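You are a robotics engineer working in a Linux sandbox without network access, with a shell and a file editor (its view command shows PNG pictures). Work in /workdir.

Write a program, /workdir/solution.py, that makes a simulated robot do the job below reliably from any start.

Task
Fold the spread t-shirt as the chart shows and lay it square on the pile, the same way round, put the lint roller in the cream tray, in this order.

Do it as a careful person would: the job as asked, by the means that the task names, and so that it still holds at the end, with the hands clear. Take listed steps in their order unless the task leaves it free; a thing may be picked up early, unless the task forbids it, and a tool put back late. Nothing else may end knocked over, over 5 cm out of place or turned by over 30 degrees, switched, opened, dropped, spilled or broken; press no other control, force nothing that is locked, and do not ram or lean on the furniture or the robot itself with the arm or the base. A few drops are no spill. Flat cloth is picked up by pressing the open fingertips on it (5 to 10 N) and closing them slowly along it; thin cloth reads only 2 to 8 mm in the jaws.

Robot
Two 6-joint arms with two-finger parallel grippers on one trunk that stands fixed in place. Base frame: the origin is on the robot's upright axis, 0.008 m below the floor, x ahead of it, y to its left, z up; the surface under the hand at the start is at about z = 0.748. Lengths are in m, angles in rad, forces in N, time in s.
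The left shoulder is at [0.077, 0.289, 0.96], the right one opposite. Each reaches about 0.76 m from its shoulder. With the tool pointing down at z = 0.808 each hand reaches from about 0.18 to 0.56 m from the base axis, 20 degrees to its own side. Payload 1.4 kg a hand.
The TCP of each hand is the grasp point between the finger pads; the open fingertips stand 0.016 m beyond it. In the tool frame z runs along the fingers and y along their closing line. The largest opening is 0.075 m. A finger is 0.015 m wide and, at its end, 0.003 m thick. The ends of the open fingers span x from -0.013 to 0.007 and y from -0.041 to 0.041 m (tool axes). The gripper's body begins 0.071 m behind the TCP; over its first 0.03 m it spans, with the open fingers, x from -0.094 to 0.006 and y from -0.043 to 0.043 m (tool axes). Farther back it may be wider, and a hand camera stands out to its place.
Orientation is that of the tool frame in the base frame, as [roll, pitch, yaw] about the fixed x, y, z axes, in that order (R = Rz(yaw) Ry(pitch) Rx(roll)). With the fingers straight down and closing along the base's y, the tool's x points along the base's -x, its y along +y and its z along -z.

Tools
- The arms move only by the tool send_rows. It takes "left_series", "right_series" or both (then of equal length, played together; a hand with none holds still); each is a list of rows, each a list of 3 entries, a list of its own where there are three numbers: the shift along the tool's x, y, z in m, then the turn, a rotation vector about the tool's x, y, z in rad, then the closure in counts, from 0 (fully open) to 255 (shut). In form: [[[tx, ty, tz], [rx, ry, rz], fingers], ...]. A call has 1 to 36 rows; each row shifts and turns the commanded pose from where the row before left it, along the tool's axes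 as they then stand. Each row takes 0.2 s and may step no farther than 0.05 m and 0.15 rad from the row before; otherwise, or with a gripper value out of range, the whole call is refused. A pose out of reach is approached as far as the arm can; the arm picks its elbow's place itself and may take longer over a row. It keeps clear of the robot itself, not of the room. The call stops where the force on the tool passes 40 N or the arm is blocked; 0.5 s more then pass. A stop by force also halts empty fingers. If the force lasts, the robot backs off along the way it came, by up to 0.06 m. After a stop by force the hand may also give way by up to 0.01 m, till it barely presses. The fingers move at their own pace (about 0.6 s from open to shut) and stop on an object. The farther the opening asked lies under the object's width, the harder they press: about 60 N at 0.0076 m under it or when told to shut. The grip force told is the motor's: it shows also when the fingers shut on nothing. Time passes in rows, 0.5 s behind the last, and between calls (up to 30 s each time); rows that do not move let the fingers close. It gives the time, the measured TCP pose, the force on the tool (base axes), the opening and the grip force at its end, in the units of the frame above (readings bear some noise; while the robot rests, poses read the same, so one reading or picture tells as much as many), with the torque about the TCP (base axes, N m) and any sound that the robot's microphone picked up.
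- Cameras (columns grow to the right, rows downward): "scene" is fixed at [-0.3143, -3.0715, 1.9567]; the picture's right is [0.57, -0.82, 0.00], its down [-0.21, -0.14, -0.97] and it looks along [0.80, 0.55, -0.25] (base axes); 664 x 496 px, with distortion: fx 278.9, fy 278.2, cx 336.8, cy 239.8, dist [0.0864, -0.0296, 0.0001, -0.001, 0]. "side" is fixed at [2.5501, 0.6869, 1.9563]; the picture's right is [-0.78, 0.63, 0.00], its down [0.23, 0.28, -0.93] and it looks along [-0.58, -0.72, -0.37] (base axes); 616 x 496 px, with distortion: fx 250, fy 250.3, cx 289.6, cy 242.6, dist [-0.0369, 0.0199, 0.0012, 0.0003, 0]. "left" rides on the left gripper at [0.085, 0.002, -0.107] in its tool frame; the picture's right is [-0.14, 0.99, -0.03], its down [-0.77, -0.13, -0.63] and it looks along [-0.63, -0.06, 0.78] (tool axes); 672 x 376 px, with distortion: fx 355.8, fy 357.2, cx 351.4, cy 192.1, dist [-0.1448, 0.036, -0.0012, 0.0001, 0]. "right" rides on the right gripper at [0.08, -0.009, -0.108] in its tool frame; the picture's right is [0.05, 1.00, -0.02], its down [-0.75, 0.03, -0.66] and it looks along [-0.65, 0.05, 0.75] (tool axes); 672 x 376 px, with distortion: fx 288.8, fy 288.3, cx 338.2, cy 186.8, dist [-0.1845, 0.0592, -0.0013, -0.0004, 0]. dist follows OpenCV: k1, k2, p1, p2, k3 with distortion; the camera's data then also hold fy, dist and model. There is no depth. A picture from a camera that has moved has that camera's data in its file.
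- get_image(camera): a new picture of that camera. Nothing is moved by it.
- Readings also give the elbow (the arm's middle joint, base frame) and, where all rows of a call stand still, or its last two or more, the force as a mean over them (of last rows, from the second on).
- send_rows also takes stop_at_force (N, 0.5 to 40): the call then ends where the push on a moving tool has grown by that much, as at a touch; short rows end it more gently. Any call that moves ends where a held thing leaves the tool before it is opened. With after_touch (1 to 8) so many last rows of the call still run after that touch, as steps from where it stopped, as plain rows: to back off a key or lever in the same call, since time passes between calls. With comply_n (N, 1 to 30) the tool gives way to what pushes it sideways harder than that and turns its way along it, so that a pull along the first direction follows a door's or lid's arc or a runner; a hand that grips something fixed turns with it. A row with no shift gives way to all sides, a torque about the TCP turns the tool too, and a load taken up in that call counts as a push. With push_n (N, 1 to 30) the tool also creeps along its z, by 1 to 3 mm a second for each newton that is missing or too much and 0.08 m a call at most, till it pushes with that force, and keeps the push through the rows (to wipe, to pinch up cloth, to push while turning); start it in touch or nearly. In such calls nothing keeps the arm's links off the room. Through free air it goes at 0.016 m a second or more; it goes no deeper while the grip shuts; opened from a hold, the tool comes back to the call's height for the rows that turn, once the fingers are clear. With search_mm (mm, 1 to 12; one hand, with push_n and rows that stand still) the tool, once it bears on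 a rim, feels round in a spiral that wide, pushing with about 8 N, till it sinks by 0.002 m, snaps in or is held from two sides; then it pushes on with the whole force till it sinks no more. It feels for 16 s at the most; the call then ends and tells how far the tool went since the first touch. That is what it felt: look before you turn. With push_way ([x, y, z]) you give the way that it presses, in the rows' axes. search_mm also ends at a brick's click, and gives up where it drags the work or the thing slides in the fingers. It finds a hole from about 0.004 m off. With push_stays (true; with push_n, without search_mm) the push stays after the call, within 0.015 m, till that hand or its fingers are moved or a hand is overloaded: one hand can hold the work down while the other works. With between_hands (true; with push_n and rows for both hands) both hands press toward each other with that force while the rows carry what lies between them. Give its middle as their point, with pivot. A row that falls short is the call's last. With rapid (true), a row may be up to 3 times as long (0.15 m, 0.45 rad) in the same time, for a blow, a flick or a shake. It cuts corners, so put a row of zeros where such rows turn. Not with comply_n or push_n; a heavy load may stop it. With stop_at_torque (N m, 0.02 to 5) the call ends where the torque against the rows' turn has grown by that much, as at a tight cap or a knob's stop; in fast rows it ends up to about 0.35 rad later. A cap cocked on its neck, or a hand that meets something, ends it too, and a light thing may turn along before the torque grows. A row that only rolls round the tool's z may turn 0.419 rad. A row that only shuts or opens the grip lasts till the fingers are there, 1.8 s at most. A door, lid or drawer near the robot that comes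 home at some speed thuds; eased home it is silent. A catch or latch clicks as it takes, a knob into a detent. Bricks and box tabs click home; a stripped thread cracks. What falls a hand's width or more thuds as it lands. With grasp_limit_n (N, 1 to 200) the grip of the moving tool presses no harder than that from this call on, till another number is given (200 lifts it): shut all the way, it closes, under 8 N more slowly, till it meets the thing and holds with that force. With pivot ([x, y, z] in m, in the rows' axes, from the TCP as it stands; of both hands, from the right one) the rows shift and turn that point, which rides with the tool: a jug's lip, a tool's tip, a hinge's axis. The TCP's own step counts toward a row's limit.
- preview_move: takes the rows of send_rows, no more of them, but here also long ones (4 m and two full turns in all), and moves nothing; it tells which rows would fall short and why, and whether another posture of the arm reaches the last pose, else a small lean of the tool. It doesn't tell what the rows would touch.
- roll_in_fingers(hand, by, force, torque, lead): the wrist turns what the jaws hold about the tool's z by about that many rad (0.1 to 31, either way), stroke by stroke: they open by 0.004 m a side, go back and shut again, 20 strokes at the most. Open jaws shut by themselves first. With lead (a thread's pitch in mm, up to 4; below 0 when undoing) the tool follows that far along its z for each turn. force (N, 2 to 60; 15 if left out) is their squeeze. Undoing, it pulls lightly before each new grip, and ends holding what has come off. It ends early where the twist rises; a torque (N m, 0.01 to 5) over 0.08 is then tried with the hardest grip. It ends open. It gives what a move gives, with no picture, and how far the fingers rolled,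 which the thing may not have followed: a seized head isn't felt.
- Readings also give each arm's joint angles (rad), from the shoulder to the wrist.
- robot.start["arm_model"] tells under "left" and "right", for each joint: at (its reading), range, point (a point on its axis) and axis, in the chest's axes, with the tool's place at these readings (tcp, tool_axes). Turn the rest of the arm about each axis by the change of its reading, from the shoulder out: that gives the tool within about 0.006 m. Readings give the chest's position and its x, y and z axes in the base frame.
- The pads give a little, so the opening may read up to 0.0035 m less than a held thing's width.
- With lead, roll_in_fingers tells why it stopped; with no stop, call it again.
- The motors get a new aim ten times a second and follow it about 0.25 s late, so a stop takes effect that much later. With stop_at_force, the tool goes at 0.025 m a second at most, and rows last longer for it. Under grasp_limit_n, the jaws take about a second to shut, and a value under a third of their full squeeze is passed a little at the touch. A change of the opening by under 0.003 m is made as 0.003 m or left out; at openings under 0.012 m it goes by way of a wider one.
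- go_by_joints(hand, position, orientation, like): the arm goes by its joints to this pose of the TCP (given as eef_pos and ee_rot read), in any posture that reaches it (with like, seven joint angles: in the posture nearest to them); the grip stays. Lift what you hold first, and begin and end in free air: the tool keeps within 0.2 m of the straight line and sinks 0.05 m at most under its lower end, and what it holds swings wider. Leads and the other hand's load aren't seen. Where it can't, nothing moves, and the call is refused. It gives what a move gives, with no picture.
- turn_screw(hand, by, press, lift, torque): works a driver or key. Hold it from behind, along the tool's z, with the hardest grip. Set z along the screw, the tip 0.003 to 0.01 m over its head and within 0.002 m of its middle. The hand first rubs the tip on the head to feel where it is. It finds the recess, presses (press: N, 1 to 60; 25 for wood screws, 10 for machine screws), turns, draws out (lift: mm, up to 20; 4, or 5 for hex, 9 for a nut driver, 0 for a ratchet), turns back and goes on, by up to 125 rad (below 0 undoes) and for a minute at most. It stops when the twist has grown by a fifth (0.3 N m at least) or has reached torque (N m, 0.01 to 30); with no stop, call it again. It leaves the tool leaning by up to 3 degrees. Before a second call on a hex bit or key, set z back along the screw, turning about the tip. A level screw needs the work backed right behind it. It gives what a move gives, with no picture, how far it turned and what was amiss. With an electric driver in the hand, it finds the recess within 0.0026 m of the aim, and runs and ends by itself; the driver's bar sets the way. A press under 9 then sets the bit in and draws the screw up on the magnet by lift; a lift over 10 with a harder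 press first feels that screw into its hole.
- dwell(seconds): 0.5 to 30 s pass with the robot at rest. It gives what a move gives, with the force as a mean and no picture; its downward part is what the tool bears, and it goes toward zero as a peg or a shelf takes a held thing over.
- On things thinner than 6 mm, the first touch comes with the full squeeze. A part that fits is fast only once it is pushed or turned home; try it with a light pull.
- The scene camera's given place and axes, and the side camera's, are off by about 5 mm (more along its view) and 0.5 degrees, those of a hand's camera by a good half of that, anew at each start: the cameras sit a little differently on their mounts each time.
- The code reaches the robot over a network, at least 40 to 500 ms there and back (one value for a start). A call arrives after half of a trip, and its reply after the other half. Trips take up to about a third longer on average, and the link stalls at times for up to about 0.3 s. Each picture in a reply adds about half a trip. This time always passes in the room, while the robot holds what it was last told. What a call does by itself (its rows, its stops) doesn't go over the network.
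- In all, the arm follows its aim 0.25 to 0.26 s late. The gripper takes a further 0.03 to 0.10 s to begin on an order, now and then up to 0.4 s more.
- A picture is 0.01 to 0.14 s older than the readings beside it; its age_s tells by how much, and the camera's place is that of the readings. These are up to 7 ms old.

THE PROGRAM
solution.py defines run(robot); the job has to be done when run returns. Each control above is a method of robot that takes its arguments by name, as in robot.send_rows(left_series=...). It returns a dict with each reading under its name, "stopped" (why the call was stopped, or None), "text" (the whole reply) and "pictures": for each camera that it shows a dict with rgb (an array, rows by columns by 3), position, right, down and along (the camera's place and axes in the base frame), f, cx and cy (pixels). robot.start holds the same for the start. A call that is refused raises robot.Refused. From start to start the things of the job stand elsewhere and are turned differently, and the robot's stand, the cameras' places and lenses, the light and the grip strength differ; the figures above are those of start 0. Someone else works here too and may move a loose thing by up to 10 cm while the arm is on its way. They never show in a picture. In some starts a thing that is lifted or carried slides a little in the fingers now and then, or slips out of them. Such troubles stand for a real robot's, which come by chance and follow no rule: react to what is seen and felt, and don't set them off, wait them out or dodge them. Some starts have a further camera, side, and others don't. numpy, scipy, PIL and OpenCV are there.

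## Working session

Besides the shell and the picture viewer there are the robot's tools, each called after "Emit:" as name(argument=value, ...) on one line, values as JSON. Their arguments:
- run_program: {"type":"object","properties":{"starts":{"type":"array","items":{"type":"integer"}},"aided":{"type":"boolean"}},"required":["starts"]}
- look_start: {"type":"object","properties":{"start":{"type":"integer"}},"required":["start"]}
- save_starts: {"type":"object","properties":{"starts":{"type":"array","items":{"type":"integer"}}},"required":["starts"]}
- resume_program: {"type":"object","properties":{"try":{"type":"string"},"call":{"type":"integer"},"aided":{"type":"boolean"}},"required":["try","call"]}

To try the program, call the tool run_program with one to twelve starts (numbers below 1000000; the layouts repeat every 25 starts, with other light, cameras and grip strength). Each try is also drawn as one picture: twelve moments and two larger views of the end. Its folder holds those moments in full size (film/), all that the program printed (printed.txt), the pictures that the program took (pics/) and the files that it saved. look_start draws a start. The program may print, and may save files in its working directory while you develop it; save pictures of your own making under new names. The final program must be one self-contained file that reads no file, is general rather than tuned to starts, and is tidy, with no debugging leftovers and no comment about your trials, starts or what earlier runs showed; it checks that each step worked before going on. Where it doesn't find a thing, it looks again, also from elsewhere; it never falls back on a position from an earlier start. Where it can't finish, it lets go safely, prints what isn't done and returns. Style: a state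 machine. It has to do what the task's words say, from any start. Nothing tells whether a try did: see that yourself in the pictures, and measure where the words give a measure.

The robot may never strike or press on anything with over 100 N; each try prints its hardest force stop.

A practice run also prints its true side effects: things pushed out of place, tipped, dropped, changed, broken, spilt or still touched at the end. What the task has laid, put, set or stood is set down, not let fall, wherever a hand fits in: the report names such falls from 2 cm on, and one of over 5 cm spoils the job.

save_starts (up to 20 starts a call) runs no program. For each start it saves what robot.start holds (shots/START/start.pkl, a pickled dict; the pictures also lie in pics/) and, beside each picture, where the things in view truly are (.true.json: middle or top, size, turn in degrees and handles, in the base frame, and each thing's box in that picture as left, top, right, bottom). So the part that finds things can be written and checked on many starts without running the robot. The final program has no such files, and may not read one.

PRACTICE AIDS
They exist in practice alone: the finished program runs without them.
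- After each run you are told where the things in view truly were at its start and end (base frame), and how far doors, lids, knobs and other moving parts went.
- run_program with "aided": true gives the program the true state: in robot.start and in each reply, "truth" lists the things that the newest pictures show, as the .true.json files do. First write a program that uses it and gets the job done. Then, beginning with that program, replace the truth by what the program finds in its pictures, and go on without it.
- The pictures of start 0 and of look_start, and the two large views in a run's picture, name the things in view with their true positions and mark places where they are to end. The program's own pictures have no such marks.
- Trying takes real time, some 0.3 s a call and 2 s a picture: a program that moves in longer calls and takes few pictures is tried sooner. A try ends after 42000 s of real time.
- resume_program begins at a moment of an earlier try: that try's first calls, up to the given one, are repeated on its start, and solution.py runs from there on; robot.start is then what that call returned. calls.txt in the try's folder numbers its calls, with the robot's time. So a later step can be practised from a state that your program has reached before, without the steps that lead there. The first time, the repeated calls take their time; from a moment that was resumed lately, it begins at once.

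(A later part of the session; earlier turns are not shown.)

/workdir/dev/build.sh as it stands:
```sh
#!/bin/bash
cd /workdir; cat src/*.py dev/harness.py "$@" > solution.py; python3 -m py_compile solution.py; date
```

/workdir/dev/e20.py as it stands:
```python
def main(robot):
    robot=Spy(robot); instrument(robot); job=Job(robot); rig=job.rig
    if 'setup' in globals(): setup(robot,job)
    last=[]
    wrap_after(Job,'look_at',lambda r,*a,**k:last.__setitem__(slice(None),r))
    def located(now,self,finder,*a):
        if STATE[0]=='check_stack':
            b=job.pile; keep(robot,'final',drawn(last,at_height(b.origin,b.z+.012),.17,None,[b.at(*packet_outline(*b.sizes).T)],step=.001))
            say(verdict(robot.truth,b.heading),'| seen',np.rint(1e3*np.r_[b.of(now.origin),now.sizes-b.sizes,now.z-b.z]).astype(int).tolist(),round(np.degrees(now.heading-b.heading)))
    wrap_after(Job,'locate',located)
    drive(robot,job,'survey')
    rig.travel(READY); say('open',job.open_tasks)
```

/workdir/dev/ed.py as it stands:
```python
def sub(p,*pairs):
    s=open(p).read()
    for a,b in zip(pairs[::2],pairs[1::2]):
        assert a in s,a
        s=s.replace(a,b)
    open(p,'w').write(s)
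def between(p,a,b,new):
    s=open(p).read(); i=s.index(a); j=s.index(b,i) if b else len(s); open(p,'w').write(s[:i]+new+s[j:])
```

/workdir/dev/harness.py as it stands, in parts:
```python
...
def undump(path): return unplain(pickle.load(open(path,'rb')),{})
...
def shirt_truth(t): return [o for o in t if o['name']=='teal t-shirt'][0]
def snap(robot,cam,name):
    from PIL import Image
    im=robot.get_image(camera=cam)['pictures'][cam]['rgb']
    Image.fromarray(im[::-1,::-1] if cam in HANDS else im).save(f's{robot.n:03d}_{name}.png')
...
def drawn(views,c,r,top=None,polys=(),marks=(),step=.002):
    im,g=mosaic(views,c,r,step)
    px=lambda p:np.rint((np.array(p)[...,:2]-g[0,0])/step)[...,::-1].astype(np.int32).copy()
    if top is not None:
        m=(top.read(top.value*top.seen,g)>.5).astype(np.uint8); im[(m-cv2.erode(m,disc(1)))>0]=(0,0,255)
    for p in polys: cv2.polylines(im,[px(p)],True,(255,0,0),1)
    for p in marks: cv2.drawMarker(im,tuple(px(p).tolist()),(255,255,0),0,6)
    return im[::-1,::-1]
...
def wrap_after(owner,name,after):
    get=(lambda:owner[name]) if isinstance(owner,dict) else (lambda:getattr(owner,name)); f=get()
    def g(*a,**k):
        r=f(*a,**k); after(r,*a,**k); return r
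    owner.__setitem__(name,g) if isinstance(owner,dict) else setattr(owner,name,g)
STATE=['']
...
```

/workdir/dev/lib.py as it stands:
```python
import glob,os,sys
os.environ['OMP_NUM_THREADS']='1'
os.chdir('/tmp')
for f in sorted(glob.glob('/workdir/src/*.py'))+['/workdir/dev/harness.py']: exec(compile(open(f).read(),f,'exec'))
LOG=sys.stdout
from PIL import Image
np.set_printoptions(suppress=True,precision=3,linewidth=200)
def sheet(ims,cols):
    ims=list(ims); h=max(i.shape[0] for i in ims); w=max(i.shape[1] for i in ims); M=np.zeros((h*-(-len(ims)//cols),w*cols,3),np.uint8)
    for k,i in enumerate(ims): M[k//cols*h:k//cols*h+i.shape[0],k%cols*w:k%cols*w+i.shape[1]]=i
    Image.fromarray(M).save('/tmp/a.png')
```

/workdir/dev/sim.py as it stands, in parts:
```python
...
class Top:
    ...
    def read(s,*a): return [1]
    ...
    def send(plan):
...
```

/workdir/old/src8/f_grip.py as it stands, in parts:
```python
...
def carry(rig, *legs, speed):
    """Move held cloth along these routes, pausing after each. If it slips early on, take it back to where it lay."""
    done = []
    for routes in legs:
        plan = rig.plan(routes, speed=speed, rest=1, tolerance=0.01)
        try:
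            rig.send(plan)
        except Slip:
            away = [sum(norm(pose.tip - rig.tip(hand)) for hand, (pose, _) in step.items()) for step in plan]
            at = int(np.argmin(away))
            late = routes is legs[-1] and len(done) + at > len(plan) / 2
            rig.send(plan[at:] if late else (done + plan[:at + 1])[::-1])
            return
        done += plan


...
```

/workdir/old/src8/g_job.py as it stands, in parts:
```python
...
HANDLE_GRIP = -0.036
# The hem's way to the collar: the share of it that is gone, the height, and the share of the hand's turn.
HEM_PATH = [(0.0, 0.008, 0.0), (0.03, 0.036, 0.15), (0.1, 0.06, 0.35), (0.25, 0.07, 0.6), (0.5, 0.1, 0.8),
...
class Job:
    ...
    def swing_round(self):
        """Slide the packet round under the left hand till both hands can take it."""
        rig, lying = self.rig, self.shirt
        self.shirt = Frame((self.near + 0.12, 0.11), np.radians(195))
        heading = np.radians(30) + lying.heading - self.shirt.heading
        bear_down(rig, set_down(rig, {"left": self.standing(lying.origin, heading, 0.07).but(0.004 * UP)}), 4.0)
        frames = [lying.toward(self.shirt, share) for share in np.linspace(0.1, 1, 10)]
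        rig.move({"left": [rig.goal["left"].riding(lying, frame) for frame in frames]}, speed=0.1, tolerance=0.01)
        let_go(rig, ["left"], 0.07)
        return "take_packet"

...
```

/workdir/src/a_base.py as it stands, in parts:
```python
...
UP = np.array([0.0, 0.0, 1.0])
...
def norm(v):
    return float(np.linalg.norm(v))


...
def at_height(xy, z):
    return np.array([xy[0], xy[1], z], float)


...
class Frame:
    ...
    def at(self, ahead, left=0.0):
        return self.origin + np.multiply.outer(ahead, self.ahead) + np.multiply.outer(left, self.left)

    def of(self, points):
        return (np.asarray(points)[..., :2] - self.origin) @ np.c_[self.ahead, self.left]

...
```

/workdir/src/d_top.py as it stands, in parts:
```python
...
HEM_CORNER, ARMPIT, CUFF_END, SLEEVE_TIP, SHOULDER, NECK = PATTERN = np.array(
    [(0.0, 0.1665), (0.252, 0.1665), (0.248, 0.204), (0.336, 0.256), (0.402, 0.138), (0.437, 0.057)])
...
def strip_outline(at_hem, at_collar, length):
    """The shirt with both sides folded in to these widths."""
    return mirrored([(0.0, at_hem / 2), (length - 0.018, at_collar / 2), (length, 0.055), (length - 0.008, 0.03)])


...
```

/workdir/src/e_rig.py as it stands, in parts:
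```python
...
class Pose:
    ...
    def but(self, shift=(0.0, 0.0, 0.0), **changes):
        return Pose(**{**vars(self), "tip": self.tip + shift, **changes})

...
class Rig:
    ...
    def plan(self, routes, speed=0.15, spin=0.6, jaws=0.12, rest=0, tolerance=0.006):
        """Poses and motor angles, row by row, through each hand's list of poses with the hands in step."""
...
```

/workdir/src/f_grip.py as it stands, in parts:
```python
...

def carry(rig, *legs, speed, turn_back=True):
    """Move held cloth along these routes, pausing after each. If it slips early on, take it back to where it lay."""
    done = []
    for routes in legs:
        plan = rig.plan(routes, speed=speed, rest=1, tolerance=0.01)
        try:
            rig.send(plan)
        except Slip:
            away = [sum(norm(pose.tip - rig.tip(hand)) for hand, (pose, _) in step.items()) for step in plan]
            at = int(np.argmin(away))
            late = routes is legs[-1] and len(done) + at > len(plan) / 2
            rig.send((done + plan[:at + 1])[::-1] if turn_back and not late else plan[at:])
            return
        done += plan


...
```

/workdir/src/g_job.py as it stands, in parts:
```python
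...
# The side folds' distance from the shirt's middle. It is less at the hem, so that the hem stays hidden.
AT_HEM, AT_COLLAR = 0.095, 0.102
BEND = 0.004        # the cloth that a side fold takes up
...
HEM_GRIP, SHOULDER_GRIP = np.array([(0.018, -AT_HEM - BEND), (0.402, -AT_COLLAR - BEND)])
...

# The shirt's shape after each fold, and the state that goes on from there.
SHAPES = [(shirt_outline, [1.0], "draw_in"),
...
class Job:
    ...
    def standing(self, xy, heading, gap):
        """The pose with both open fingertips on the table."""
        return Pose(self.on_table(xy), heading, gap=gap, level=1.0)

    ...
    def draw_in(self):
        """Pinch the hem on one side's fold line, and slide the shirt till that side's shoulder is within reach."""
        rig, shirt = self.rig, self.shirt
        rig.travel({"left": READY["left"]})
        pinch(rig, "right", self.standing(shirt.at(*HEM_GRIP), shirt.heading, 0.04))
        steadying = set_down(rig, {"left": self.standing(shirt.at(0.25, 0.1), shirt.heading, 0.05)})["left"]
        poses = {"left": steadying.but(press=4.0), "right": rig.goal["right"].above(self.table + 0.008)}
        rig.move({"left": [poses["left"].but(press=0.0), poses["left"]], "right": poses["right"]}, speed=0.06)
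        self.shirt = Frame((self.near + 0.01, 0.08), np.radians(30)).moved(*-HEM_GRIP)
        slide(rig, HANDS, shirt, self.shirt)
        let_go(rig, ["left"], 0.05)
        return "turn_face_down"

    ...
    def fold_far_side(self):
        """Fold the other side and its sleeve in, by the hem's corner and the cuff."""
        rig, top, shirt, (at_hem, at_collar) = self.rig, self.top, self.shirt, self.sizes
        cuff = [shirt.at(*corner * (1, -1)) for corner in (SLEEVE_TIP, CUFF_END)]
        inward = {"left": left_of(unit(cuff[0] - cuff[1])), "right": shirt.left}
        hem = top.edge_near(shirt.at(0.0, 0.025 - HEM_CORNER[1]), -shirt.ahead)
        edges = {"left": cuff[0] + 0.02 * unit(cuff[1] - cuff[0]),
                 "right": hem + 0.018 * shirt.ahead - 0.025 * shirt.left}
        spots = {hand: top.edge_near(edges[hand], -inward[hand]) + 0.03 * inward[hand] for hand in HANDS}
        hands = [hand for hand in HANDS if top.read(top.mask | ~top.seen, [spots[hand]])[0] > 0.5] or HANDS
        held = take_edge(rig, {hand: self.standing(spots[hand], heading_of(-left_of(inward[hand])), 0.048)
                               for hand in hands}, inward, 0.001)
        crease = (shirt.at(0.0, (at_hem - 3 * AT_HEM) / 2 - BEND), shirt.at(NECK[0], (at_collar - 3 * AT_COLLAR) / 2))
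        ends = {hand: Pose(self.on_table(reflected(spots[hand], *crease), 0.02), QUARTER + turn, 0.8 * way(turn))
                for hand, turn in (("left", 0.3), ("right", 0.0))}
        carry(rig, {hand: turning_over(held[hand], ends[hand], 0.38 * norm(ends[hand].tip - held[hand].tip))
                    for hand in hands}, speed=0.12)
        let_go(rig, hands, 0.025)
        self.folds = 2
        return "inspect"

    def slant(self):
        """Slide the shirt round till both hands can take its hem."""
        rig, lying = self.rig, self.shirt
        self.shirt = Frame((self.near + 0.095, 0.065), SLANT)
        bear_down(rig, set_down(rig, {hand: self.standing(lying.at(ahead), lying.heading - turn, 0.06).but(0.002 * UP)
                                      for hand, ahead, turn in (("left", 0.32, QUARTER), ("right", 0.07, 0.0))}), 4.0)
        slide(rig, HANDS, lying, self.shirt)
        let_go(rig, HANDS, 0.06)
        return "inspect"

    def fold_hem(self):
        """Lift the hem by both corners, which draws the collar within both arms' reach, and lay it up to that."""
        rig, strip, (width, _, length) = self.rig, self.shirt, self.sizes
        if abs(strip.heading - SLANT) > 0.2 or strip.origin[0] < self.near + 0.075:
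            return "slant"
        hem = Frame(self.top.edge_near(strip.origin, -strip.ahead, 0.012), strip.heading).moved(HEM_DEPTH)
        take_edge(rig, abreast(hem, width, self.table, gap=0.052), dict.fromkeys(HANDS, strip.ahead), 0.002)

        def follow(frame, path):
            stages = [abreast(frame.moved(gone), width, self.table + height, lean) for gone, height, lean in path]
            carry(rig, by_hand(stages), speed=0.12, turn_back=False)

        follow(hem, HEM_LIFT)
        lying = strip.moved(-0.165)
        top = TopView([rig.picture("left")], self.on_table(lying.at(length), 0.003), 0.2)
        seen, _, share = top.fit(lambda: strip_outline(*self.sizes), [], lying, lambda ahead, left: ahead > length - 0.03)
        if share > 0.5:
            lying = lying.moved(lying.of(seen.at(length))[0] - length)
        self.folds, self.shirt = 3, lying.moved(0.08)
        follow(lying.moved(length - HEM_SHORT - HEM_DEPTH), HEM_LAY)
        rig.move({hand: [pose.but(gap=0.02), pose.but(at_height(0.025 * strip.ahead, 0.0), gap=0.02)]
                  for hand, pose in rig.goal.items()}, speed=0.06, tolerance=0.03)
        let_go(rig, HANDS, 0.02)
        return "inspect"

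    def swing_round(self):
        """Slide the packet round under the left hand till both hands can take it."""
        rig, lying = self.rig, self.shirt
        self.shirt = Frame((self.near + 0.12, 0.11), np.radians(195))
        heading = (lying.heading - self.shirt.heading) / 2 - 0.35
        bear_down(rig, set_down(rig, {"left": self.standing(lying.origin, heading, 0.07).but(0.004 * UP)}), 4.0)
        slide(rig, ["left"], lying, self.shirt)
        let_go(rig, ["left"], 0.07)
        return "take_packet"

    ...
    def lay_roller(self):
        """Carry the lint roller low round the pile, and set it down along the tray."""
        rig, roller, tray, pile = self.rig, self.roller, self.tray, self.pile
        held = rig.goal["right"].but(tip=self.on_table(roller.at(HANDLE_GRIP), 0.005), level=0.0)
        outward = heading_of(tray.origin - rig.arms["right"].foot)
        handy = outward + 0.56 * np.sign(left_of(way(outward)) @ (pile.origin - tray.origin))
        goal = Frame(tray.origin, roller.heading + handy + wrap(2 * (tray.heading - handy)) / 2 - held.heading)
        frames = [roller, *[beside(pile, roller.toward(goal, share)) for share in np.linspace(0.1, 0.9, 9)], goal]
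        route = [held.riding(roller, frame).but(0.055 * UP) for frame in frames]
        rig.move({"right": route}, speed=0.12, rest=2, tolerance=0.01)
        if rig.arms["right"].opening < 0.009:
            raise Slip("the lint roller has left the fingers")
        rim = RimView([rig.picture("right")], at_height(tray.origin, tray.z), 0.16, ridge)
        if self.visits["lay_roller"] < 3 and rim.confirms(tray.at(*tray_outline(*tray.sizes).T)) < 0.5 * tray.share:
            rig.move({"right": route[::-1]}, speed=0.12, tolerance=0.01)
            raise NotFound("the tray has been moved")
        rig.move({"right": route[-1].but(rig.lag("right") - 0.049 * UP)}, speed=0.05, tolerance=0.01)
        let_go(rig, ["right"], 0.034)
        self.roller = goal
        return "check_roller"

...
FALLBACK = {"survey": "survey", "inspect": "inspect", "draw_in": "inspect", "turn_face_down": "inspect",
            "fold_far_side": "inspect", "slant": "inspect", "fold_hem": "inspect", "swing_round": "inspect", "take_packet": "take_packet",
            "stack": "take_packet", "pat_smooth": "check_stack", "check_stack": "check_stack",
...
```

View /tmp/a.png

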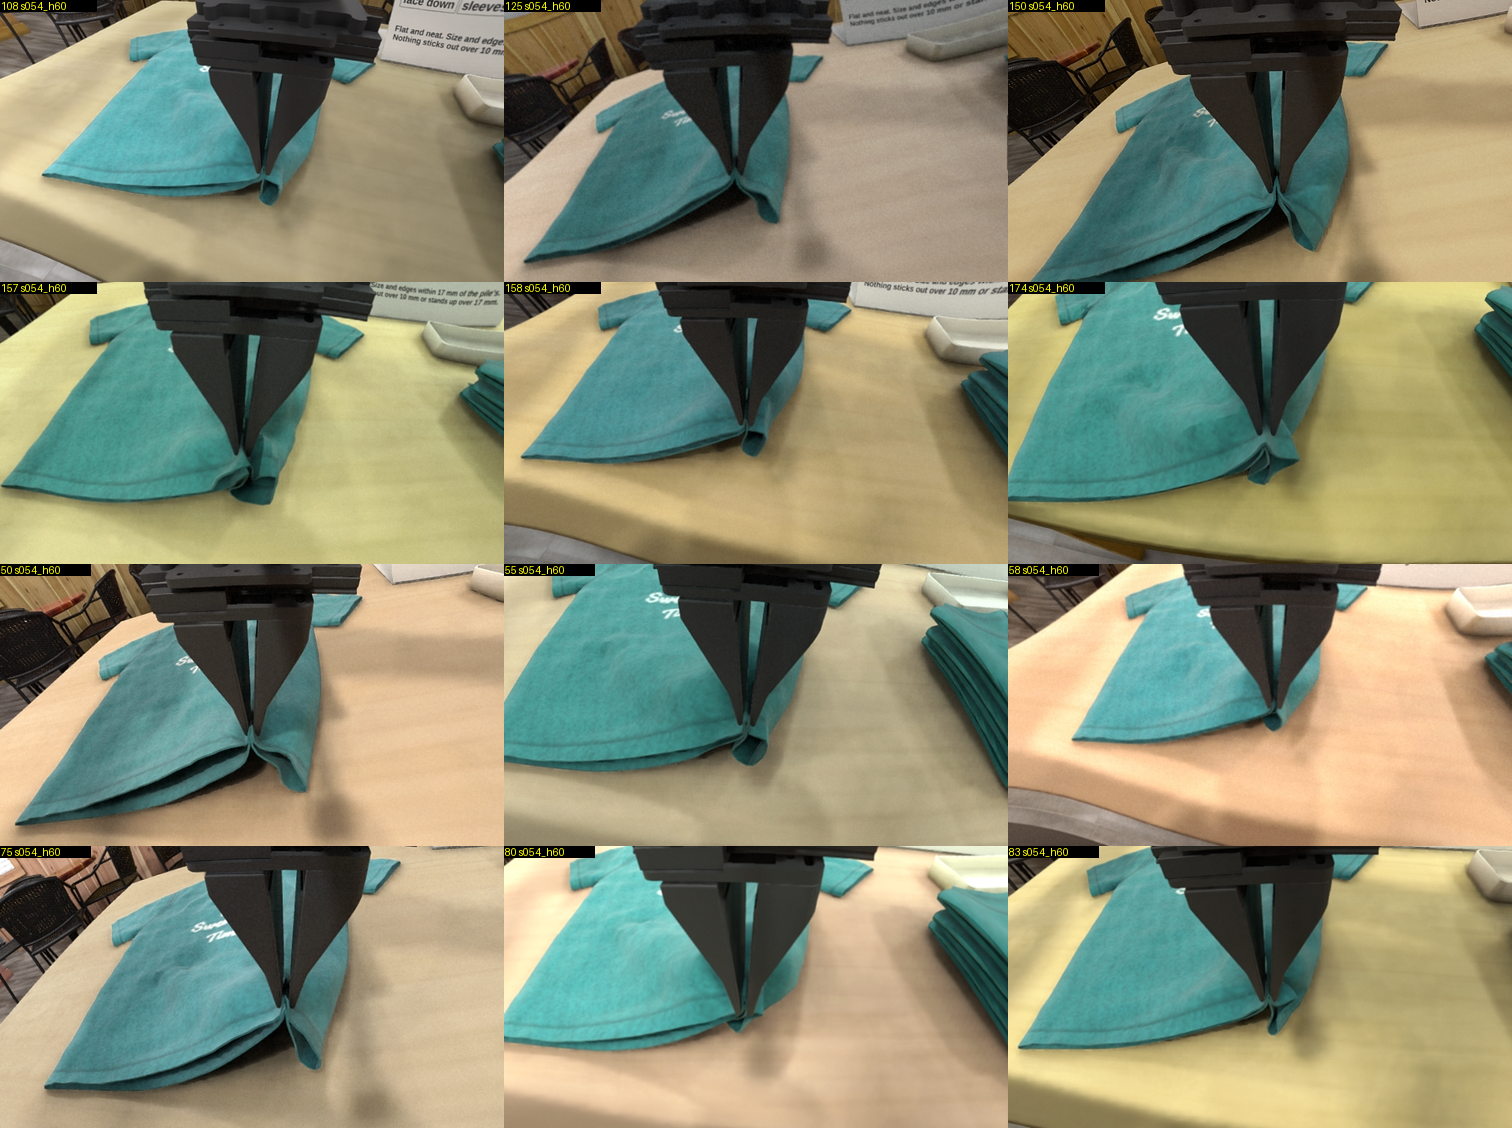

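```bash
cd /workdir/dev; cat > t33.py <<'E'
exec(open('/workdir/dev/lib.py').read())
R=[]
for d in sorted(glob.glob('/workdir/runs/03[35]_*')+glob.glob('/workdir/runs/040_*')):
    f=sorted(glob.glob(d+'/at*_fold_hem.pkl'))
    if not f: continue
    D=undump(f[0]); j=D['job']; t=shirt_truth(D['truth']); c=j.shirt.of(np.array(t['own_corners']+[t['neck']]))
    P=sorted([o for o in D['truth'] if o['name']=='folded teal t-shirt'],key=lambda o:o['top_z'])
    r=np.rint(1e3*np.r_[j.sizes,c.ravel()]).astype(int); R.append(r)
    print(d[14:].ljust(13),int(d.split('start')[1])%25,r, np.rint(1e3*np.linalg.norm(np.diff(np.array(P[-1]['corners'])[[0,1,2,3,0],:2],axis=0),axis=1)) if P else '')
print(np.median(R,0)); print(np.std(R,0).round())
E
python3 t33.py
```

```text
033_start75   0 [194 186 431   9 -49   1  27 346 -62 336  26 425 -11] [141. 207. 188. 208.]
033_start78   3 [190 176 434   9 -44   9  19 347 -68 353  34 428 -18] [208. 140. 207. 188.]
033_start80   5 [197 184 426   1 -56  12  44 350 -62 345   4 421  -9] [206. 141. 206. 187.]
033_start81   6 [186 166 433   2 -40   6  12 353 -71 358   3 423 -16] [207. 141. 206. 187.]
033_start82   7 [178 179 438   9 -53  10  13 355 -62 331  40 431 -13] [207. 140. 206. 187.]
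033_start84   9 [188 183 434  12 -40   7  35 352 -65 345  43 428  -9] [141. 206. 188. 207.]
033_start85   10 [179 171 435   7 -38   6  16 347 -71 338  58 429 -20] [140. 207. 187. 207.]
033_start86   11 [189 178 429   6 -55   8  15 358 -65 342   5 423 -16] [141. 207. 187. 207.]
033_start89   14 [180 170 435   0 -43   4  25 352 -69 333  59 426 -19] [140. 206. 187. 206.]
033_start95   20 [189 176 437  11 -42   4  26 346 -79 332  34 432 -10] [207. 140. 206. 188.]
033_start97   22 [182 177 432   2 -44   6  15 350 -68 338  45 426 -16] [208. 141. 207. 187.]
035_start100  0 [191 182 430   6 -46   4  26 346 -60 342  27 421 -15] [140. 206. 188. 207.]
035_start105  5 [195 182 434   0 -49   3  30 345 -73 322  30 427 -23] [207. 140. 206. 188.]
035_start125  0 [187 178 432   2 -48   5  19 354 -65 327  40 423 -16] [141. 207. 188. 208.]
035_start130  5 [197 187 436   2 -49   7  42 351 -66 330  21 430 -10] [207. 140. 206. 188.]
035_start133  8 [208 179 433   9 -54   4  43 345 -78 337  17 430 -13] [140. 207. 187. 207.]
035_start155  5 [187 172 433   0 -42   3  28 347 -73 320  45 424 -19] [207. 140. 206. 188.]
040_start150  0 [208 178 417  15 -62   7  31 327 -66 331   8 411 -16] [141. 207. 188. 208.]
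040_start157  7 [175 166 439   7 -54  10  11 355 -67 332  69 429 -17] [207. 140. 206. 187.]
040_start158  8 [205 178 433   6 -56   2  38 346 -73 318   6 431 -10] [140. 207. 187. 207.]
040_start159  9 [196 167 433   3 -39   5  34 342 -70 343  17 431 -17] [141. 206. 188. 207.]
040_start167  17 [191 166 435   5 -42   7  27 353 -67 321  55 428 -18] [140. 207. 187. 207.]
040_start168  18 [188 181 432   2 -49   5  21 357 -60 343  32 422 -10] [207. 141. 206. 187.]
040_start169  19 [181 180 432  10 -42   9  18 353 -63 333  29 426  -7] [207. 140. 207. 188.]
040_start172  22 [183 188 434   4 -60  10   9 359 -62 341  22 425 -10] [208. 141. 207. 187.]
040_start174  24 [189 186 428   4 -54   9  27 359 -57 331  34 422  -6] [207. 141. 207. 187.]
040_start180  5 [196 174 424   3 -56   6  35 350 -69 329  27 419 -20] [207. 140. 206. 188.]
[189. 178. 433.   5. -49.   6.  26. 350. -67. 333.  30. 426. -16.]
[ 8.  6.  4.  4.  7.  3. 10.  6.  5.  9. 17.  5.  4.]
```

```bash
cd /workdir/dev; cat > t34.py <<'E'
exec(open('/workdir/dev/lib.py').read())
I=[]
for s in (157,158,167,172,174,180):
    d=f'/workdir/runs/040_start{s}'
    D=undump(d+'/at099_fold_hem.pkl'); j=D['job']; t=shirt_truth(D['truth']); V=undump(d+'/v099_inspect.pkl')['views']
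    im=drawn(V,at_height(j.shirt.at(.22),j.table+.003),.25,None,[j.shirt.at(*strip_outline(*j.sizes).T)],t['own_corners']+[t['neck']]+t['corners'],step=.001)
    I.append(im[120:380]); print(s,np.rint(1e3*j.shirt.of(np.array(t['corners']))).tolist(),round(j.table,4),t['neck'][2])
sheet(I,3)
E
python3 t34.py
```

```text
157 [[445.0, -67.0], [418.0, 77.0], [4.0, 71.0], [5.0, -100.0]] 0.7493 0.751
158 [[444.0, 44.0], [7.0, 98.0], [3.0, -99.0], [411.0, -100.0]] 0.747 0.743
167 [[420.0, 71.0], [11.0, 90.0], [-0.0, -94.0], [442.0, -69.0]] 0.7362 0.743
172 [[420.0, 77.0], [9.0, 80.0], [3.0, -97.0], [411.0, -95.0]] 0.7488 0.751
174 [[416.0, 81.0], [6.0, 89.0], [1.0, -95.0], [414.0, -94.0]] 0.7294 0.732
180 [[412.0, 73.0], [7.0, 94.0], [-2.0, -97.0], [412.0, -94.0]] 0.7494 0.748
```

View /tmp/a.png

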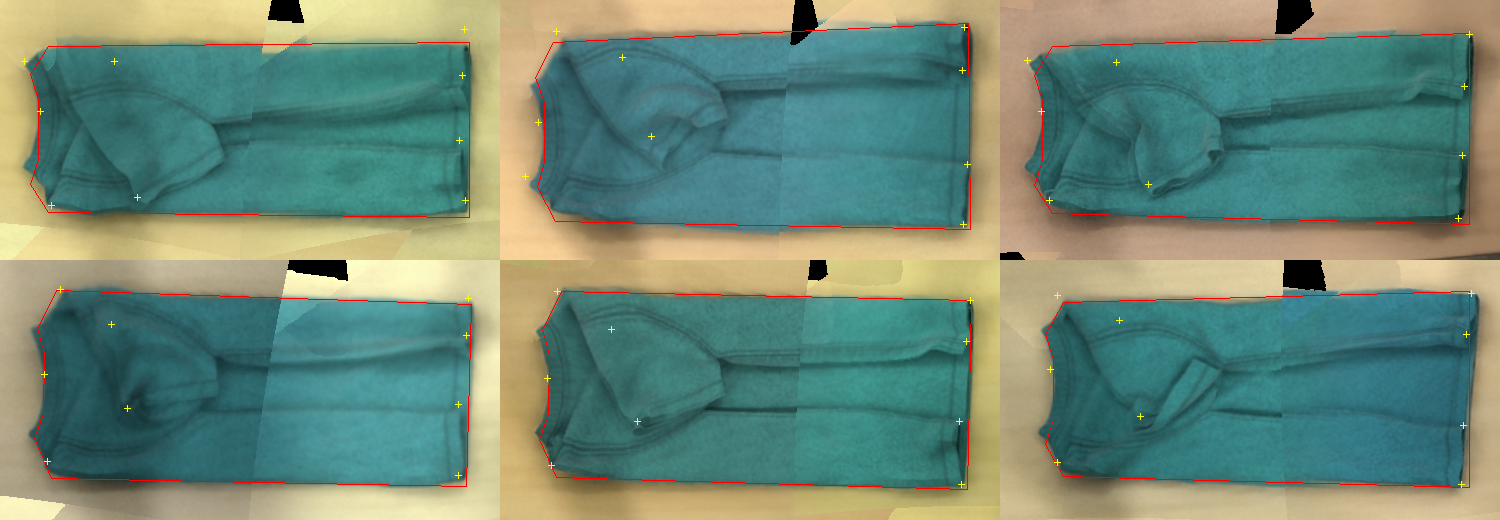

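```bash
cd /workdir/dev; python3 - <<'E'
from ed import *
g='/workdir/src/g_job.py'; f='/workdir/src/f_grip.py'; old=open('/workdir/old/src8/g_job.py').read()
cut=lambda a,b: old[old.index(a):old.index(b)]
between(g,'SLANT = ',"# The shirt's shape after",cut("# The hem's way to the collar","# The shirt's shape after"))
between(g,'    def slant(self)','    def swing_round',cut('    def fold_hem','    def swing_round'))
sub(g,'heading = (lying.heading - self.shirt.heading) / 2 - 0.35','heading = np.radians(30) + lying.heading - self.shirt.heading',
 ' "slant": "inspect",','',
 'AT_HEM, AT_COLLAR = 0.095, 0.102','AT_HEM, AT_COLLAR = 0.09, 0.103',
 '(at_hem - 3 * AT_HEM) / 2 - BEND), shirt.at(NECK[0], (at_collar - 3 * AT_COLLAR) / 2))','(at_hem - 3 * AT_HEM) / 2), shirt.at(NECK[0], (at_collar - 3 * AT_COLLAR) / 2 - BEND))',
 'self.standing(shirt.at(*HEM_GRIP), shirt.heading, 0.04)','self.standing(shirt.at(*HEM_GRIP), shirt.heading, 0.047)',
 '.but(0.055 * UP) for frame','.but(0.049 * UP) for frame','- 0.049 * UP','- 0.043 * UP')
sub(f,', turn_back=True','','rig.send((done + plan[:at + 1])[::-1] if turn_back and not late else plan[at:])','rig.send(plan[at:] if late else (done + plan[:at + 1])[::-1])')
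E
python3 sim.py | grep -v '^The ' | tail -5; cd ..; cat > dev/e26.py <<'E'
def setup(robot,job):
    def tell(*a,**k):
        if STATE[0]=='turn_face_down': snap(robot,'right','laid_r'); snap(robot,'left','laid_l')
    wrap_after(globals(),'carry',tell)
E
dev/build.sh dev/e26.py dev/e20.py
```

```text
bad
0 near 0.265 pile [ 0.39 -0.24] -27 t 259 jump 0.42 clear -0.012 cpu 6 ok
0 near 0.265 pile [ 0.39 -0.24] -27 t 259 jump 0.42 clear -0.012 cpu 6 ok
7 near 0.265 pile [ 0.32 -0.3 ] 4 t 258 jump 0.42 clear -0.003 cpu 6 ok
16 near 0.278 pile [ 0.44 -0.2 ] 12 t 256 jump 0.44 clear -0.005 cpu 6 ok
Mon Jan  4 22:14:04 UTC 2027
```

Emit:
run_program(starts=[150,175,158,183,180,155,157,159,162,163,166,171], aided=true)

```text
start 150: the program ran to its end; ended at 487 s after 265 calls; force stops 0; side effects: none; picture: runs/042_start150/film.png
truly, at the start (base frame, m): teal t-shirt middle [0.589, 0.255, 0.75], its own corners (two of the hem, then the upper outer ends) [[0.364, 0.431, 0.749], [0.35, 0.098, 0.75], [0.693, -0.002, 0.75], [0.713, 0.503, 0.75]], the middle of its top edge [0.791, 0.247, 0.749], 100% lying open; lint roller middle [0.413, -0.414, 0.768], turned -117.0 degrees; tee tray top [0.588, -0.281, 0.752], turned -91.0 degrees; folded teal t-shirt middle [0.389, -0.241, 0.797]; folded teal t-shirt middle [0.384, -0.238, 0.777]; folded teal t-shirt middle [0.388, -0.246, 0.757]; cream tray middle [0.588, -0.281, 0.763], turned -91.0 degrees; folding chart middle [0.766, -0.302, 0.88], turned -100.0 degrees
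truly, at the end (base frame, m): teal t-shirt middle [0.373, -0.238, 0.812], its own corners (two of the hem, then the upper outer ends) [[0.476, -0.265, 0.812], [0.425, -0.293, 0.811], [0.439, -0.226, 0.823], [0.401, -0.284, 0.815]], the middle of its top edge [0.483, -0.28, 0.81], 28% lying open; lint roller middle [0.589, -0.275, 0.772], turned -1.0 degrees; tee tray top [0.588, -0.281, 0.752], turned -91.0 degrees; folded teal t-shirt middle [0.388, -0.24, 0.793]; folded teal t-shirt middle [0.384, -0.237, 0.775]; folded teal t-shirt middle [0.387, -0.246, 0.757]; cream tray middle [0.588, -0.281, 0.763], turned -91.0 degrees
The shirt lies on the pile, within 8 mm of its edges.
The lint roller lies in the tray.

start 175: the program ran to its end; ended at 394 s after 284 calls; force stops 0; side effects: none; picture: runs/042_start175/film.png
truly, at the start (base frame, m): teal t-shirt middle [0.589, 0.255, 0.75], its own corners (two of the hem, then the upper outer ends) [[0.364, 0.431, 0.749], [0.35, 0.098, 0.75], [0.693, -0.002, 0.75], [0.713, 0.503, 0.75]], the middle of its top edge [0.791, 0.247, 0.749], 100% lying open; lint roller middle [0.413, -0.414, 0.768], turned -117.0 degrees; tee tray top [0.588, -0.281, 0.752], turned -91.0 degrees; folded teal t-shirt middle [0.389, -0.241, 0.797]; folded teal t-shirt middle [0.384, -0.238, 0.777]; folded teal t-shirt middle [0.388, -0.246, 0.757]; cream tray middle [0.588, -0.281, 0.763], turned -91.0 degrees; folding chart middle [0.766, -0.302, 0.88], turned -100.0 degrees
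truly, at the end (base frame, m): teal t-shirt middle [0.37, -0.238, 0.813], its own corners (two of the hem, then the upper outer ends) [[0.466, -0.233, 0.808], [0.423, -0.331, 0.806], [0.452, -0.234, 0.818], [0.353, -0.299, 0.809]], the middle of its top edge [0.483, -0.281, 0.809], 28% lying open; lint roller middle [0.413, -0.414, 0.768], turned -117.0 degrees; tee tray top [0.588, -0.281, 0.752], turned -91.0 degrees; folded teal t-shirt middle [0.388, -0.241, 0.793]; folded teal t-shirt middle [0.384, -0.238, 0.775]; folded teal t-shirt middle [0.387, -0.246, 0.757]; cream tray middle [0.588, -0.281, 0.763], turned -91.0 degrees; small fig jam jar middle [0.383, -0.71, 0.777], turned -36.0 degrees; small pepper jelly jar middle [0.284, -0.765, 0.777], turned -148.0 degrees; folding chart middle [0.766, -0.302, 0.88], turned -100.0 degrees; small peach jam jar middle [0.349, -0.839, 0.777], turned -117.0 degrees
The shirt lies on the pile, within 10 mm of its edges.

start 158: the program ran to its end; ended at 374 s after 268 calls; force stops 0; side effects: none; picture: runs/042_start158/film.png
truly, at the start (base frame, m): teal t-shirt middle [0.492, 0.148, 0.743], its own corners (two of the hem, then the upper outer ends) [[0.245, 0.291, 0.743], [0.278, -0.04, 0.743], [0.63, -0.092, 0.744], [0.581, 0.41, 0.744]], the middle of its top edge [0.694, 0.168, 0.743], 100% lying open; lint roller middle [0.353, -0.529, 0.762], turned -93.0 degrees; tee tray top [0.529, -0.357, 0.745], turned -91.0 degrees; folded teal t-shirt middle [0.341, -0.313, 0.791]; folded teal t-shirt middle [0.336, -0.312, 0.77]; folded teal t-shirt middle [0.342, -0.318, 0.751]; cream tray middle [0.529, -0.357, 0.757], turned -91.0 degrees
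truly, at the end (base frame, m): teal t-shirt middle [0.33, -0.302, 0.797], its own corners (two of the hem, then the upper outer ends) [[0.414, -0.265, 0.796], [0.416, -0.354, 0.799], [0.388, -0.254, 0.802], [0.37, -0.32, 0.791]], the middle of its top edge [0.451, -0.314, 0.802], 29% lying open; lint roller middle [0.529, -0.371, 0.766], turned -1.0 degrees; tee tray top [0.529, -0.357, 0.745], turned -91.0 degrees; folded teal t-shirt middle [0.339, -0.312, 0.78]; folded teal t-shirt middle [0.335, -0.312, 0.764]; folded teal t-shirt middle [0.342, -0.318, 0.749]; cream tray middle [0.529, -0.357, 0.757], turned -91.0 degrees
The shirt lies on the pile, within 13 mm of its edges.
The lint roller lies in the tray.

start 183: the program ran to its end; ended at 362 s after 268 calls; force stops 0; side effects: none; picture: runs/042_start183/film.png
truly, at the start (base frame, m): teal t-shirt middle [0.492, 0.148, 0.743], its own corners (two of the hem, then the upper outer ends) [[0.245, 0.291, 0.743], [0.278, -0.04, 0.743], [0.63, -0.092, 0.744], [0.581, 0.41, 0.744]], the middle of its top edge [0.694, 0.168, 0.743], 100% lying open; lint roller middle [0.353, -0.529, 0.762], turned -93.0 degrees; tee tray top [0.529, -0.357, 0.745], turned -91.0 degrees; folded teal t-shirt middle [0.341, -0.313, 0.791]; folded teal t-shirt middle [0.336, -0.312, 0.77]; folded teal t-shirt middle [0.342, -0.318, 0.751]; cream tray middle [0.529, -0.357, 0.757], turned -91.0 degrees; folding chart middle [0.738, -0.314, 0.874], turned -86.0 degrees
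truly, at the end (base frame, m): teal t-shirt middle [0.329, -0.299, 0.802], its own corners (two of the hem, then the upper outer ends) [[0.403, -0.277, 0.798], [0.386, -0.354, 0.802], [0.398, -0.241, 0.811], [0.362, -0.335, 0.795]], the middle of its top edge [0.448, -0.291, 0.803], 27% lying open; lint roller middle [0.532, -0.367, 0.766], turned -2.0 degrees; tee tray top [0.529, -0.357, 0.745], turned -91.0 degrees; folded teal t-shirt middle [0.338, -0.312, 0.783]; folded teal t-shirt middle [0.335, -0.312, 0.767]; folded teal t-shirt middle [0.342, -0.318, 0.75]; cream tray middle [0.529, -0.357, 0.757], turned -91.0 degrees
The shirt lies on the pile, within 12 mm of its edges.
The lint roller lies in the tray.

start 180: the program ran to its end; ended at 381 s after 268 calls; force stops 0; side effects: none; picture: runs/042_start180/film.png
truly, at the start (base frame, m): teal t-shirt middle [0.49, 0.142, 0.749], its own corners (two of the hem, then the upper outer ends) [[0.261, 0.313, 0.748], [0.255, -0.02, 0.749], [0.6, -0.113, 0.749], [0.609, 0.392, 0.749]], the middle of its top edge [0.693, 0.138, 0.748], 100% lying open; lint roller middle [0.351, -0.447, 0.766], turned -79.0 degrees; tee tray top [0.564, -0.332, 0.751], turned -77.0 degrees; folded teal t-shirt middle [0.357, -0.245, 0.796]; folded teal t-shirt middle [0.351, -0.245, 0.776]; folded teal t-shirt middle [0.358, -0.25, 0.756]; cream tray middle [0.564, -0.332, 0.762], turned -77.0 degrees
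truly, at the end (base frame, m): teal t-shirt middle [0.353, -0.244, 0.805], its own corners (two of the hem, then the upper outer ends) [[0.436, -0.193, 0.807], [0.442, -0.315, 0.8], [0.413, -0.192, 0.815], [0.393, -0.282, 0.811]], the middle of its top edge [0.469, -0.206, 0.806], 28% lying open; lint roller middle [0.575, -0.346, 0.771], turned 11.0 degrees; tee tray top [0.564, -0.332, 0.751], turned -77.0 degrees; folded teal t-shirt middle [0.355, -0.245, 0.787]; folded teal t-shirt middle [0.35, -0.245, 0.771]; folded teal t-shirt middle [0.358, -0.25, 0.755]; cream tray middle [0.564, -0.332, 0.762], turned -77.0 degrees
The shirt lies on the pile, within 13 mm of its edges.
The lint roller lies in the tray.

start 155: the program ran to its end; ended at 427 s after 265 calls; force stops 0; side effects: none; picture: runs/042_start155/film.png
truly, at the start (base frame, m): teal t-shirt middle [0.49, 0.142, 0.749], its own corners (two of the hem, then the upper outer ends) [[0.261, 0.313, 0.748], [0.255, -0.02, 0.749], [0.6, -0.113, 0.749], [0.609, 0.392, 0.749]], the middle of its top edge [0.693, 0.138, 0.748], 100% lying open; lint roller middle [0.351, -0.447, 0.766], turned -79.0 degrees; tee tray top [0.564, -0.332, 0.751], turned -77.0 degrees; folded teal t-shirt middle [0.357, -0.245, 0.796]; small fig jam jar middle [0.395, -0.773, 0.774], turned -100.0 degrees; folded teal t-shirt middle [0.351, -0.245, 0.776]; folded teal t-shirt middle [0.358, -0.25, 0.756]; small pepper jelly jar middle [0.288, -0.847, 0.774], turned -144.0 degrees
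truly, at the end (base frame, m): teal t-shirt middle [0.347, -0.252, 0.807], its own corners (two of the hem, then the upper outer ends) [[0.426, -0.199, 0.81], [0.457, -0.342, 0.791], [0.386, -0.199, 0.812], [0.392, -0.272, 0.81]], the middle of its top edge [0.458, -0.233, 0.808], 29% lying open; lint roller middle [0.572, -0.331, 0.771], turned 12.0 degrees; tee tray top [0.564, -0.332, 0.751], turned -77.0 degrees; folded teal t-shirt middle [0.353, -0.245, 0.789]; folded teal t-shirt middle [0.35, -0.245, 0.772]; folded teal t-shirt middle [0.358, -0.25, 0.755]; cream tray middle [0.564, -0.332, 0.762], turned -77.0 degrees
The shirt lies on the pile, within 19 mm of its edges.
The lint roller lies in the tray.

start 157: the program ran to its end; ended at 472 s after 272 calls; force stops 0; side effects: none; picture: runs/042_start157/film.png
truly, at the start (base frame, m): teal t-shirt middle [0.518, 0.146, 0.751], its own corners (two of the hem, then the upper outer ends) [[0.326, 0.356, 0.751], [0.258, 0.03, 0.751], [0.579, -0.125, 0.752], [0.682, 0.369, 0.752]], the middle of its top edge [0.717, 0.104, 0.751], 100% lying open; lint roller middle [0.306, -0.452, 0.769], turned -91.0 degrees; tee tray top [0.497, -0.365, 0.753], turned -107.0 degrees; folded teal t-shirt middle [0.315, -0.295, 0.799]; folded teal t-shirt middle [0.309, -0.294, 0.778]; folded teal t-shirt middle [0.316, -0.299, 0.759]; cream tray middle [0.497, -0.365, 0.764], turned -107.0 degrees; folding chart middle [0.721, -0.283, 0.882], turned -94.0 degrees
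truly, at the end (base frame, m): teal t-shirt middle [0.285, -0.294, 0.818], its own corners (two of the hem, then the upper outer ends) [[0.361, -0.264, 0.813], [0.373, -0.316, 0.812], [0.336, -0.229, 0.829], [0.347, -0.352, 0.82]], the middle of its top edge [0.407, -0.273, 0.811], 28% lying open; lint roller middle [0.495, -0.372, 0.773], turned -18.0 degrees; tee tray top [0.497, -0.365, 0.753], turned -107.0 degrees; folded teal t-shirt middle [0.314, -0.294, 0.797]; folded teal t-shirt middle [0.309, -0.294, 0.777]; folded teal t-shirt middle [0.316, -0.299, 0.758]; cream tray middle [0.497, -0.365, 0.764], turned -107.0 degrees; folding chart middle [0.721, -0.283, 0.882], turned -94.0 degrees
The shirt lies on the pile, within 13 mm of its edges.
The lint roller lies in the tray.

start 159: the program ran to its end; ended at 354 s after 265 calls; force stops 0; side effects: none; picture: runs/042_start159/film.png
truly, at the start (base frame, m): teal t-shirt middle [0.447, 0.295, 0.743], its own corners (two of the hem, then the upper outer ends) [[0.17, 0.363, 0.743], [0.294, 0.054, 0.743], [0.647, 0.103, 0.744], [0.459, 0.572, 0.744]], the middle of its top edge [0.635, 0.37, 0.743], 100% lying open; lint roller middle [0.365, -0.348, 0.76], turned -66.0 degrees; tee tray top [0.541, -0.202, 0.745], turned -84.0 degrees; folded teal t-shirt middle [0.335, -0.158, 0.791]; folded teal t-shirt middle [0.33, -0.158, 0.771]; folded teal t-shirt middle [0.336, -0.163, 0.751]; cream tray middle [0.541, -0.202, 0.757], turned -84.0 degrees; folding chart middle [0.736, -0.218, 0.874], turned -77.0 degrees
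truly, at the end (base frame, m): teal t-shirt middle [0.324, -0.156, 0.802], its own corners (two of the hem, then the upper outer ends) [[0.409, -0.125, 0.803], [0.418, -0.207, 0.798], [0.37, -0.092, 0.808], [0.358, -0.212, 0.802]], the middle of its top edge [0.437, -0.123, 0.801], 28% lying open; lint roller middle [0.544, -0.198, 0.764], turned 5.0 degrees; tee tray top [0.541, -0.202, 0.745], turned -84.0 degrees; folded teal t-shirt middle [0.334, -0.158, 0.784]; folded teal t-shirt middle [0.329, -0.158, 0.767]; folded teal t-shirt middle [0.336, -0.163, 0.75]; cream tray middle [0.541, -0.202, 0.757], turned -84.0 degrees; small fig jam jar middle [0.403, -0.653, 0.769], turned -22.0 degrees; small pepper jelly jar middle [0.323, -0.676, 0.769], turned -110.0 degrees
The shirt lies on the pile, within 13 mm of its edges.
The lint roller lies in the tray.

start 162: the program ran to its end; ended at 354 s after 265 calls; force stops 0; side effects: none; picture: runs/042_start162/film.png
truly, at the start (base frame, m): teal t-shirt middle [0.527, 0.153, 0.746], its own corners (two of the hem, then the upper outer ends) [[0.279, 0.296, 0.746], [0.313, -0.036, 0.746], [0.666, -0.086, 0.747], [0.615, 0.416, 0.747]], the middle of its top edge [0.728, 0.174, 0.745], 100% lying open; lint roller middle [0.442, -0.466, 0.764], turned -83.0 degrees; tee tray top [0.608, -0.383, 0.748], turned -83.0 degrees; folded teal t-shirt middle [0.409, -0.207, 0.794]; folded teal t-shirt middle [0.404, -0.208, 0.773]; folded teal t-shirt middle [0.411, -0.212, 0.754]; cream tray middle [0.608, -0.383, 0.758], turned -83.0 degrees
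truly, at the end (base frame, m): teal t-shirt middle [0.395, -0.215, 0.809], its own corners (two of the hem, then the upper outer ends) [[0.465, -0.162, 0.804], [0.472, -0.223, 0.804], [0.438, -0.154, 0.818], [0.432, -0.266, 0.813]], the middle of its top edge [0.512, -0.19, 0.805], 28% lying open; lint roller middle [0.6, -0.376, 0.768], turned 4.0 degrees; tee tray top [0.608, -0.383, 0.748], turned -83.0 degrees; folded teal t-shirt middle [0.408, -0.207, 0.788]; folded teal t-shirt middle [0.403, -0.207, 0.77]; folded teal t-shirt middle [0.411, -0.212, 0.753]; cream tray middle [0.608, -0.383, 0.758], turned -83.0 degrees
The shirt lies on the pile, within 13 mm of its edges.
The lint roller lies in the tray.

start 163: the program ran to its end; ended at 480 s after 270 calls; force stops 0; side effects: none; picture: runs/042_start163/film.png
truly, at the start (base frame, m): teal t-shirt middle [0.446, 0.258, 0.75], its own corners (two of the hem, then the upper outer ends) [[0.181, 0.364, 0.75], [0.261, 0.041, 0.75], [0.618, 0.041, 0.751], [0.497, 0.531, 0.751]], the middle of its top edge [0.643, 0.307, 0.75], 100% lying open; lint roller middle [0.356, -0.397, 0.769], turned -59.0 degrees; tee tray top [0.518, -0.239, 0.752], turned -86.0 degrees; folded teal t-shirt middle [0.33, -0.189, 0.798]; folded teal t-shirt middle [0.325, -0.188, 0.778]; folded teal t-shirt middle [0.331, -0.194, 0.758]; cream tray middle [0.518, -0.239, 0.763], turned -86.0 degrees; folding chart middle [0.731, -0.186, 0.881], turned -91.0 degrees
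truly, at the end (base frame, m): teal t-shirt middle [0.307, -0.184, 0.811], its own corners (two of the hem, then the upper outer ends) [[0.373, -0.137, 0.808], [0.395, -0.205, 0.804], [0.388, -0.139, 0.81], [0.355, -0.213, 0.81]], the middle of its top edge [0.43, -0.179, 0.81], 30% lying open; lint roller middle [0.515, -0.247, 0.773], turned 3.0 degrees; tee tray top [0.518, -0.239, 0.752], turned -86.0 degrees; folded teal t-shirt middle [0.329, -0.188, 0.793]; folded teal t-shirt middle [0.324, -0.188, 0.775]; folded teal t-shirt middle [0.331, -0.194, 0.757]; cream tray middle [0.518, -0.239, 0.763], turned -86.0 degrees; small pepper jelly jar middle [0.289, -0.678, 0.779], turned -120.0 degrees
The shirt lies on the pile, within 23 mm of its edges.
The lint roller lies in the tray.

start 166: the program ran to its end; ended at 441 s after 265 calls; force stops 0; side effects: none; picture: runs/042_start166/film.png
truly, at the start (base frame, m): teal t-shirt middle [0.57, 0.212, 0.747], its own corners (two of the hem, then the upper outer ends) [[0.317, 0.344, 0.747], [0.365, 0.014, 0.747], [0.72, -0.021, 0.748], [0.647, 0.478, 0.748]], the middle of its top edge [0.771, 0.241, 0.747], 100% lying open; lint roller middle [0.469, -0.405, 0.764], turned -86.0 degrees; tee tray top [0.629, -0.272, 0.749], turned -82.0 degrees; folded teal t-shirt middle [0.439, -0.199, 0.795]; folded teal t-shirt middle [0.433, -0.199, 0.774]; folded teal t-shirt middle [0.44, -0.203, 0.755]; cream tray middle [0.629, -0.272, 0.761], turned -82.0 degrees
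truly, at the end (base frame, m): teal t-shirt middle [0.422, -0.203, 0.809], its own corners (two of the hem, then the upper outer ends) [[0.502, -0.136, 0.809], [0.498, -0.217, 0.801], [0.496, -0.167, 0.807], [0.43, -0.206, 0.81]], the middle of its top edge [0.535, -0.175, 0.806], 28% lying open; lint roller middle [0.623, -0.266, 0.768], turned 5.0 degrees; tee tray top [0.629, -0.272, 0.749], turned -82.0 degrees; folded teal t-shirt middle [0.437, -0.198, 0.79]; folded teal t-shirt middle [0.432, -0.199, 0.772]; folded teal t-shirt middle [0.44, -0.203, 0.754]; cream tray middle [0.629, -0.272, 0.761], turned -82.0 degrees
The shirt lies on the pile, within 12 mm of its edges.
The lint roller lies in the tray.

start 171: the program ran to its end; ended at 386 s after 265 calls; force stops 0; side effects: none; picture: runs/042_start171/film.png
truly, at the start (base frame, m): teal t-shirt middle [0.562, 0.276, 0.749], its own corners (two of the hem, then the upper outer ends) [[0.294, 0.375, 0.749], [0.383, 0.054, 0.749], [0.739, 0.063, 0.75], [0.604, 0.55, 0.75]], the middle of its top edge [0.757, 0.33, 0.749], 100% lying open; lint roller middle [0.386, -0.342, 0.765], turned -112.0 degrees; tee tray top [0.443, -0.468, 0.751], turned 8.0 degrees; folded teal t-shirt middle [0.432, -0.163, 0.797]; folded teal t-shirt middle [0.427, -0.163, 0.777]; folded teal t-shirt middle [0.433, -0.168, 0.757]; cream tray middle [0.443, -0.468, 0.762], turned 8.0 degrees; folding chart middle [0.746, -0.259, 0.88], turned -100.0 degrees
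truly, at the end (base frame, m): teal t-shirt middle [0.415, -0.168, 0.812], its own corners (two of the hem, then the upper outer ends) [[0.506, -0.12, 0.814], [0.502, -0.204, 0.808], [0.464, -0.116, 0.821], [0.457, -0.193, 0.808]], the middle of its top edge [0.536, -0.162, 0.809], 29% lying open; lint roller middle [0.449, -0.463, 0.769], turned -82.0 degrees; tee tray top [0.443, -0.468, 0.751], turned 8.0 degrees; folded teal t-shirt middle [0.432, -0.163, 0.792]; folded teal t-shirt middle [0.426, -0.163, 0.774]; cream tray middle [0.443, -0.468, 0.762], turned 8.0 degrees; folded teal t-shirt middle [0.433, -0.168, 0.756]
The shirt lies on the pile, within 13 mm of its edges.
The lint roller lies in the tray.
```

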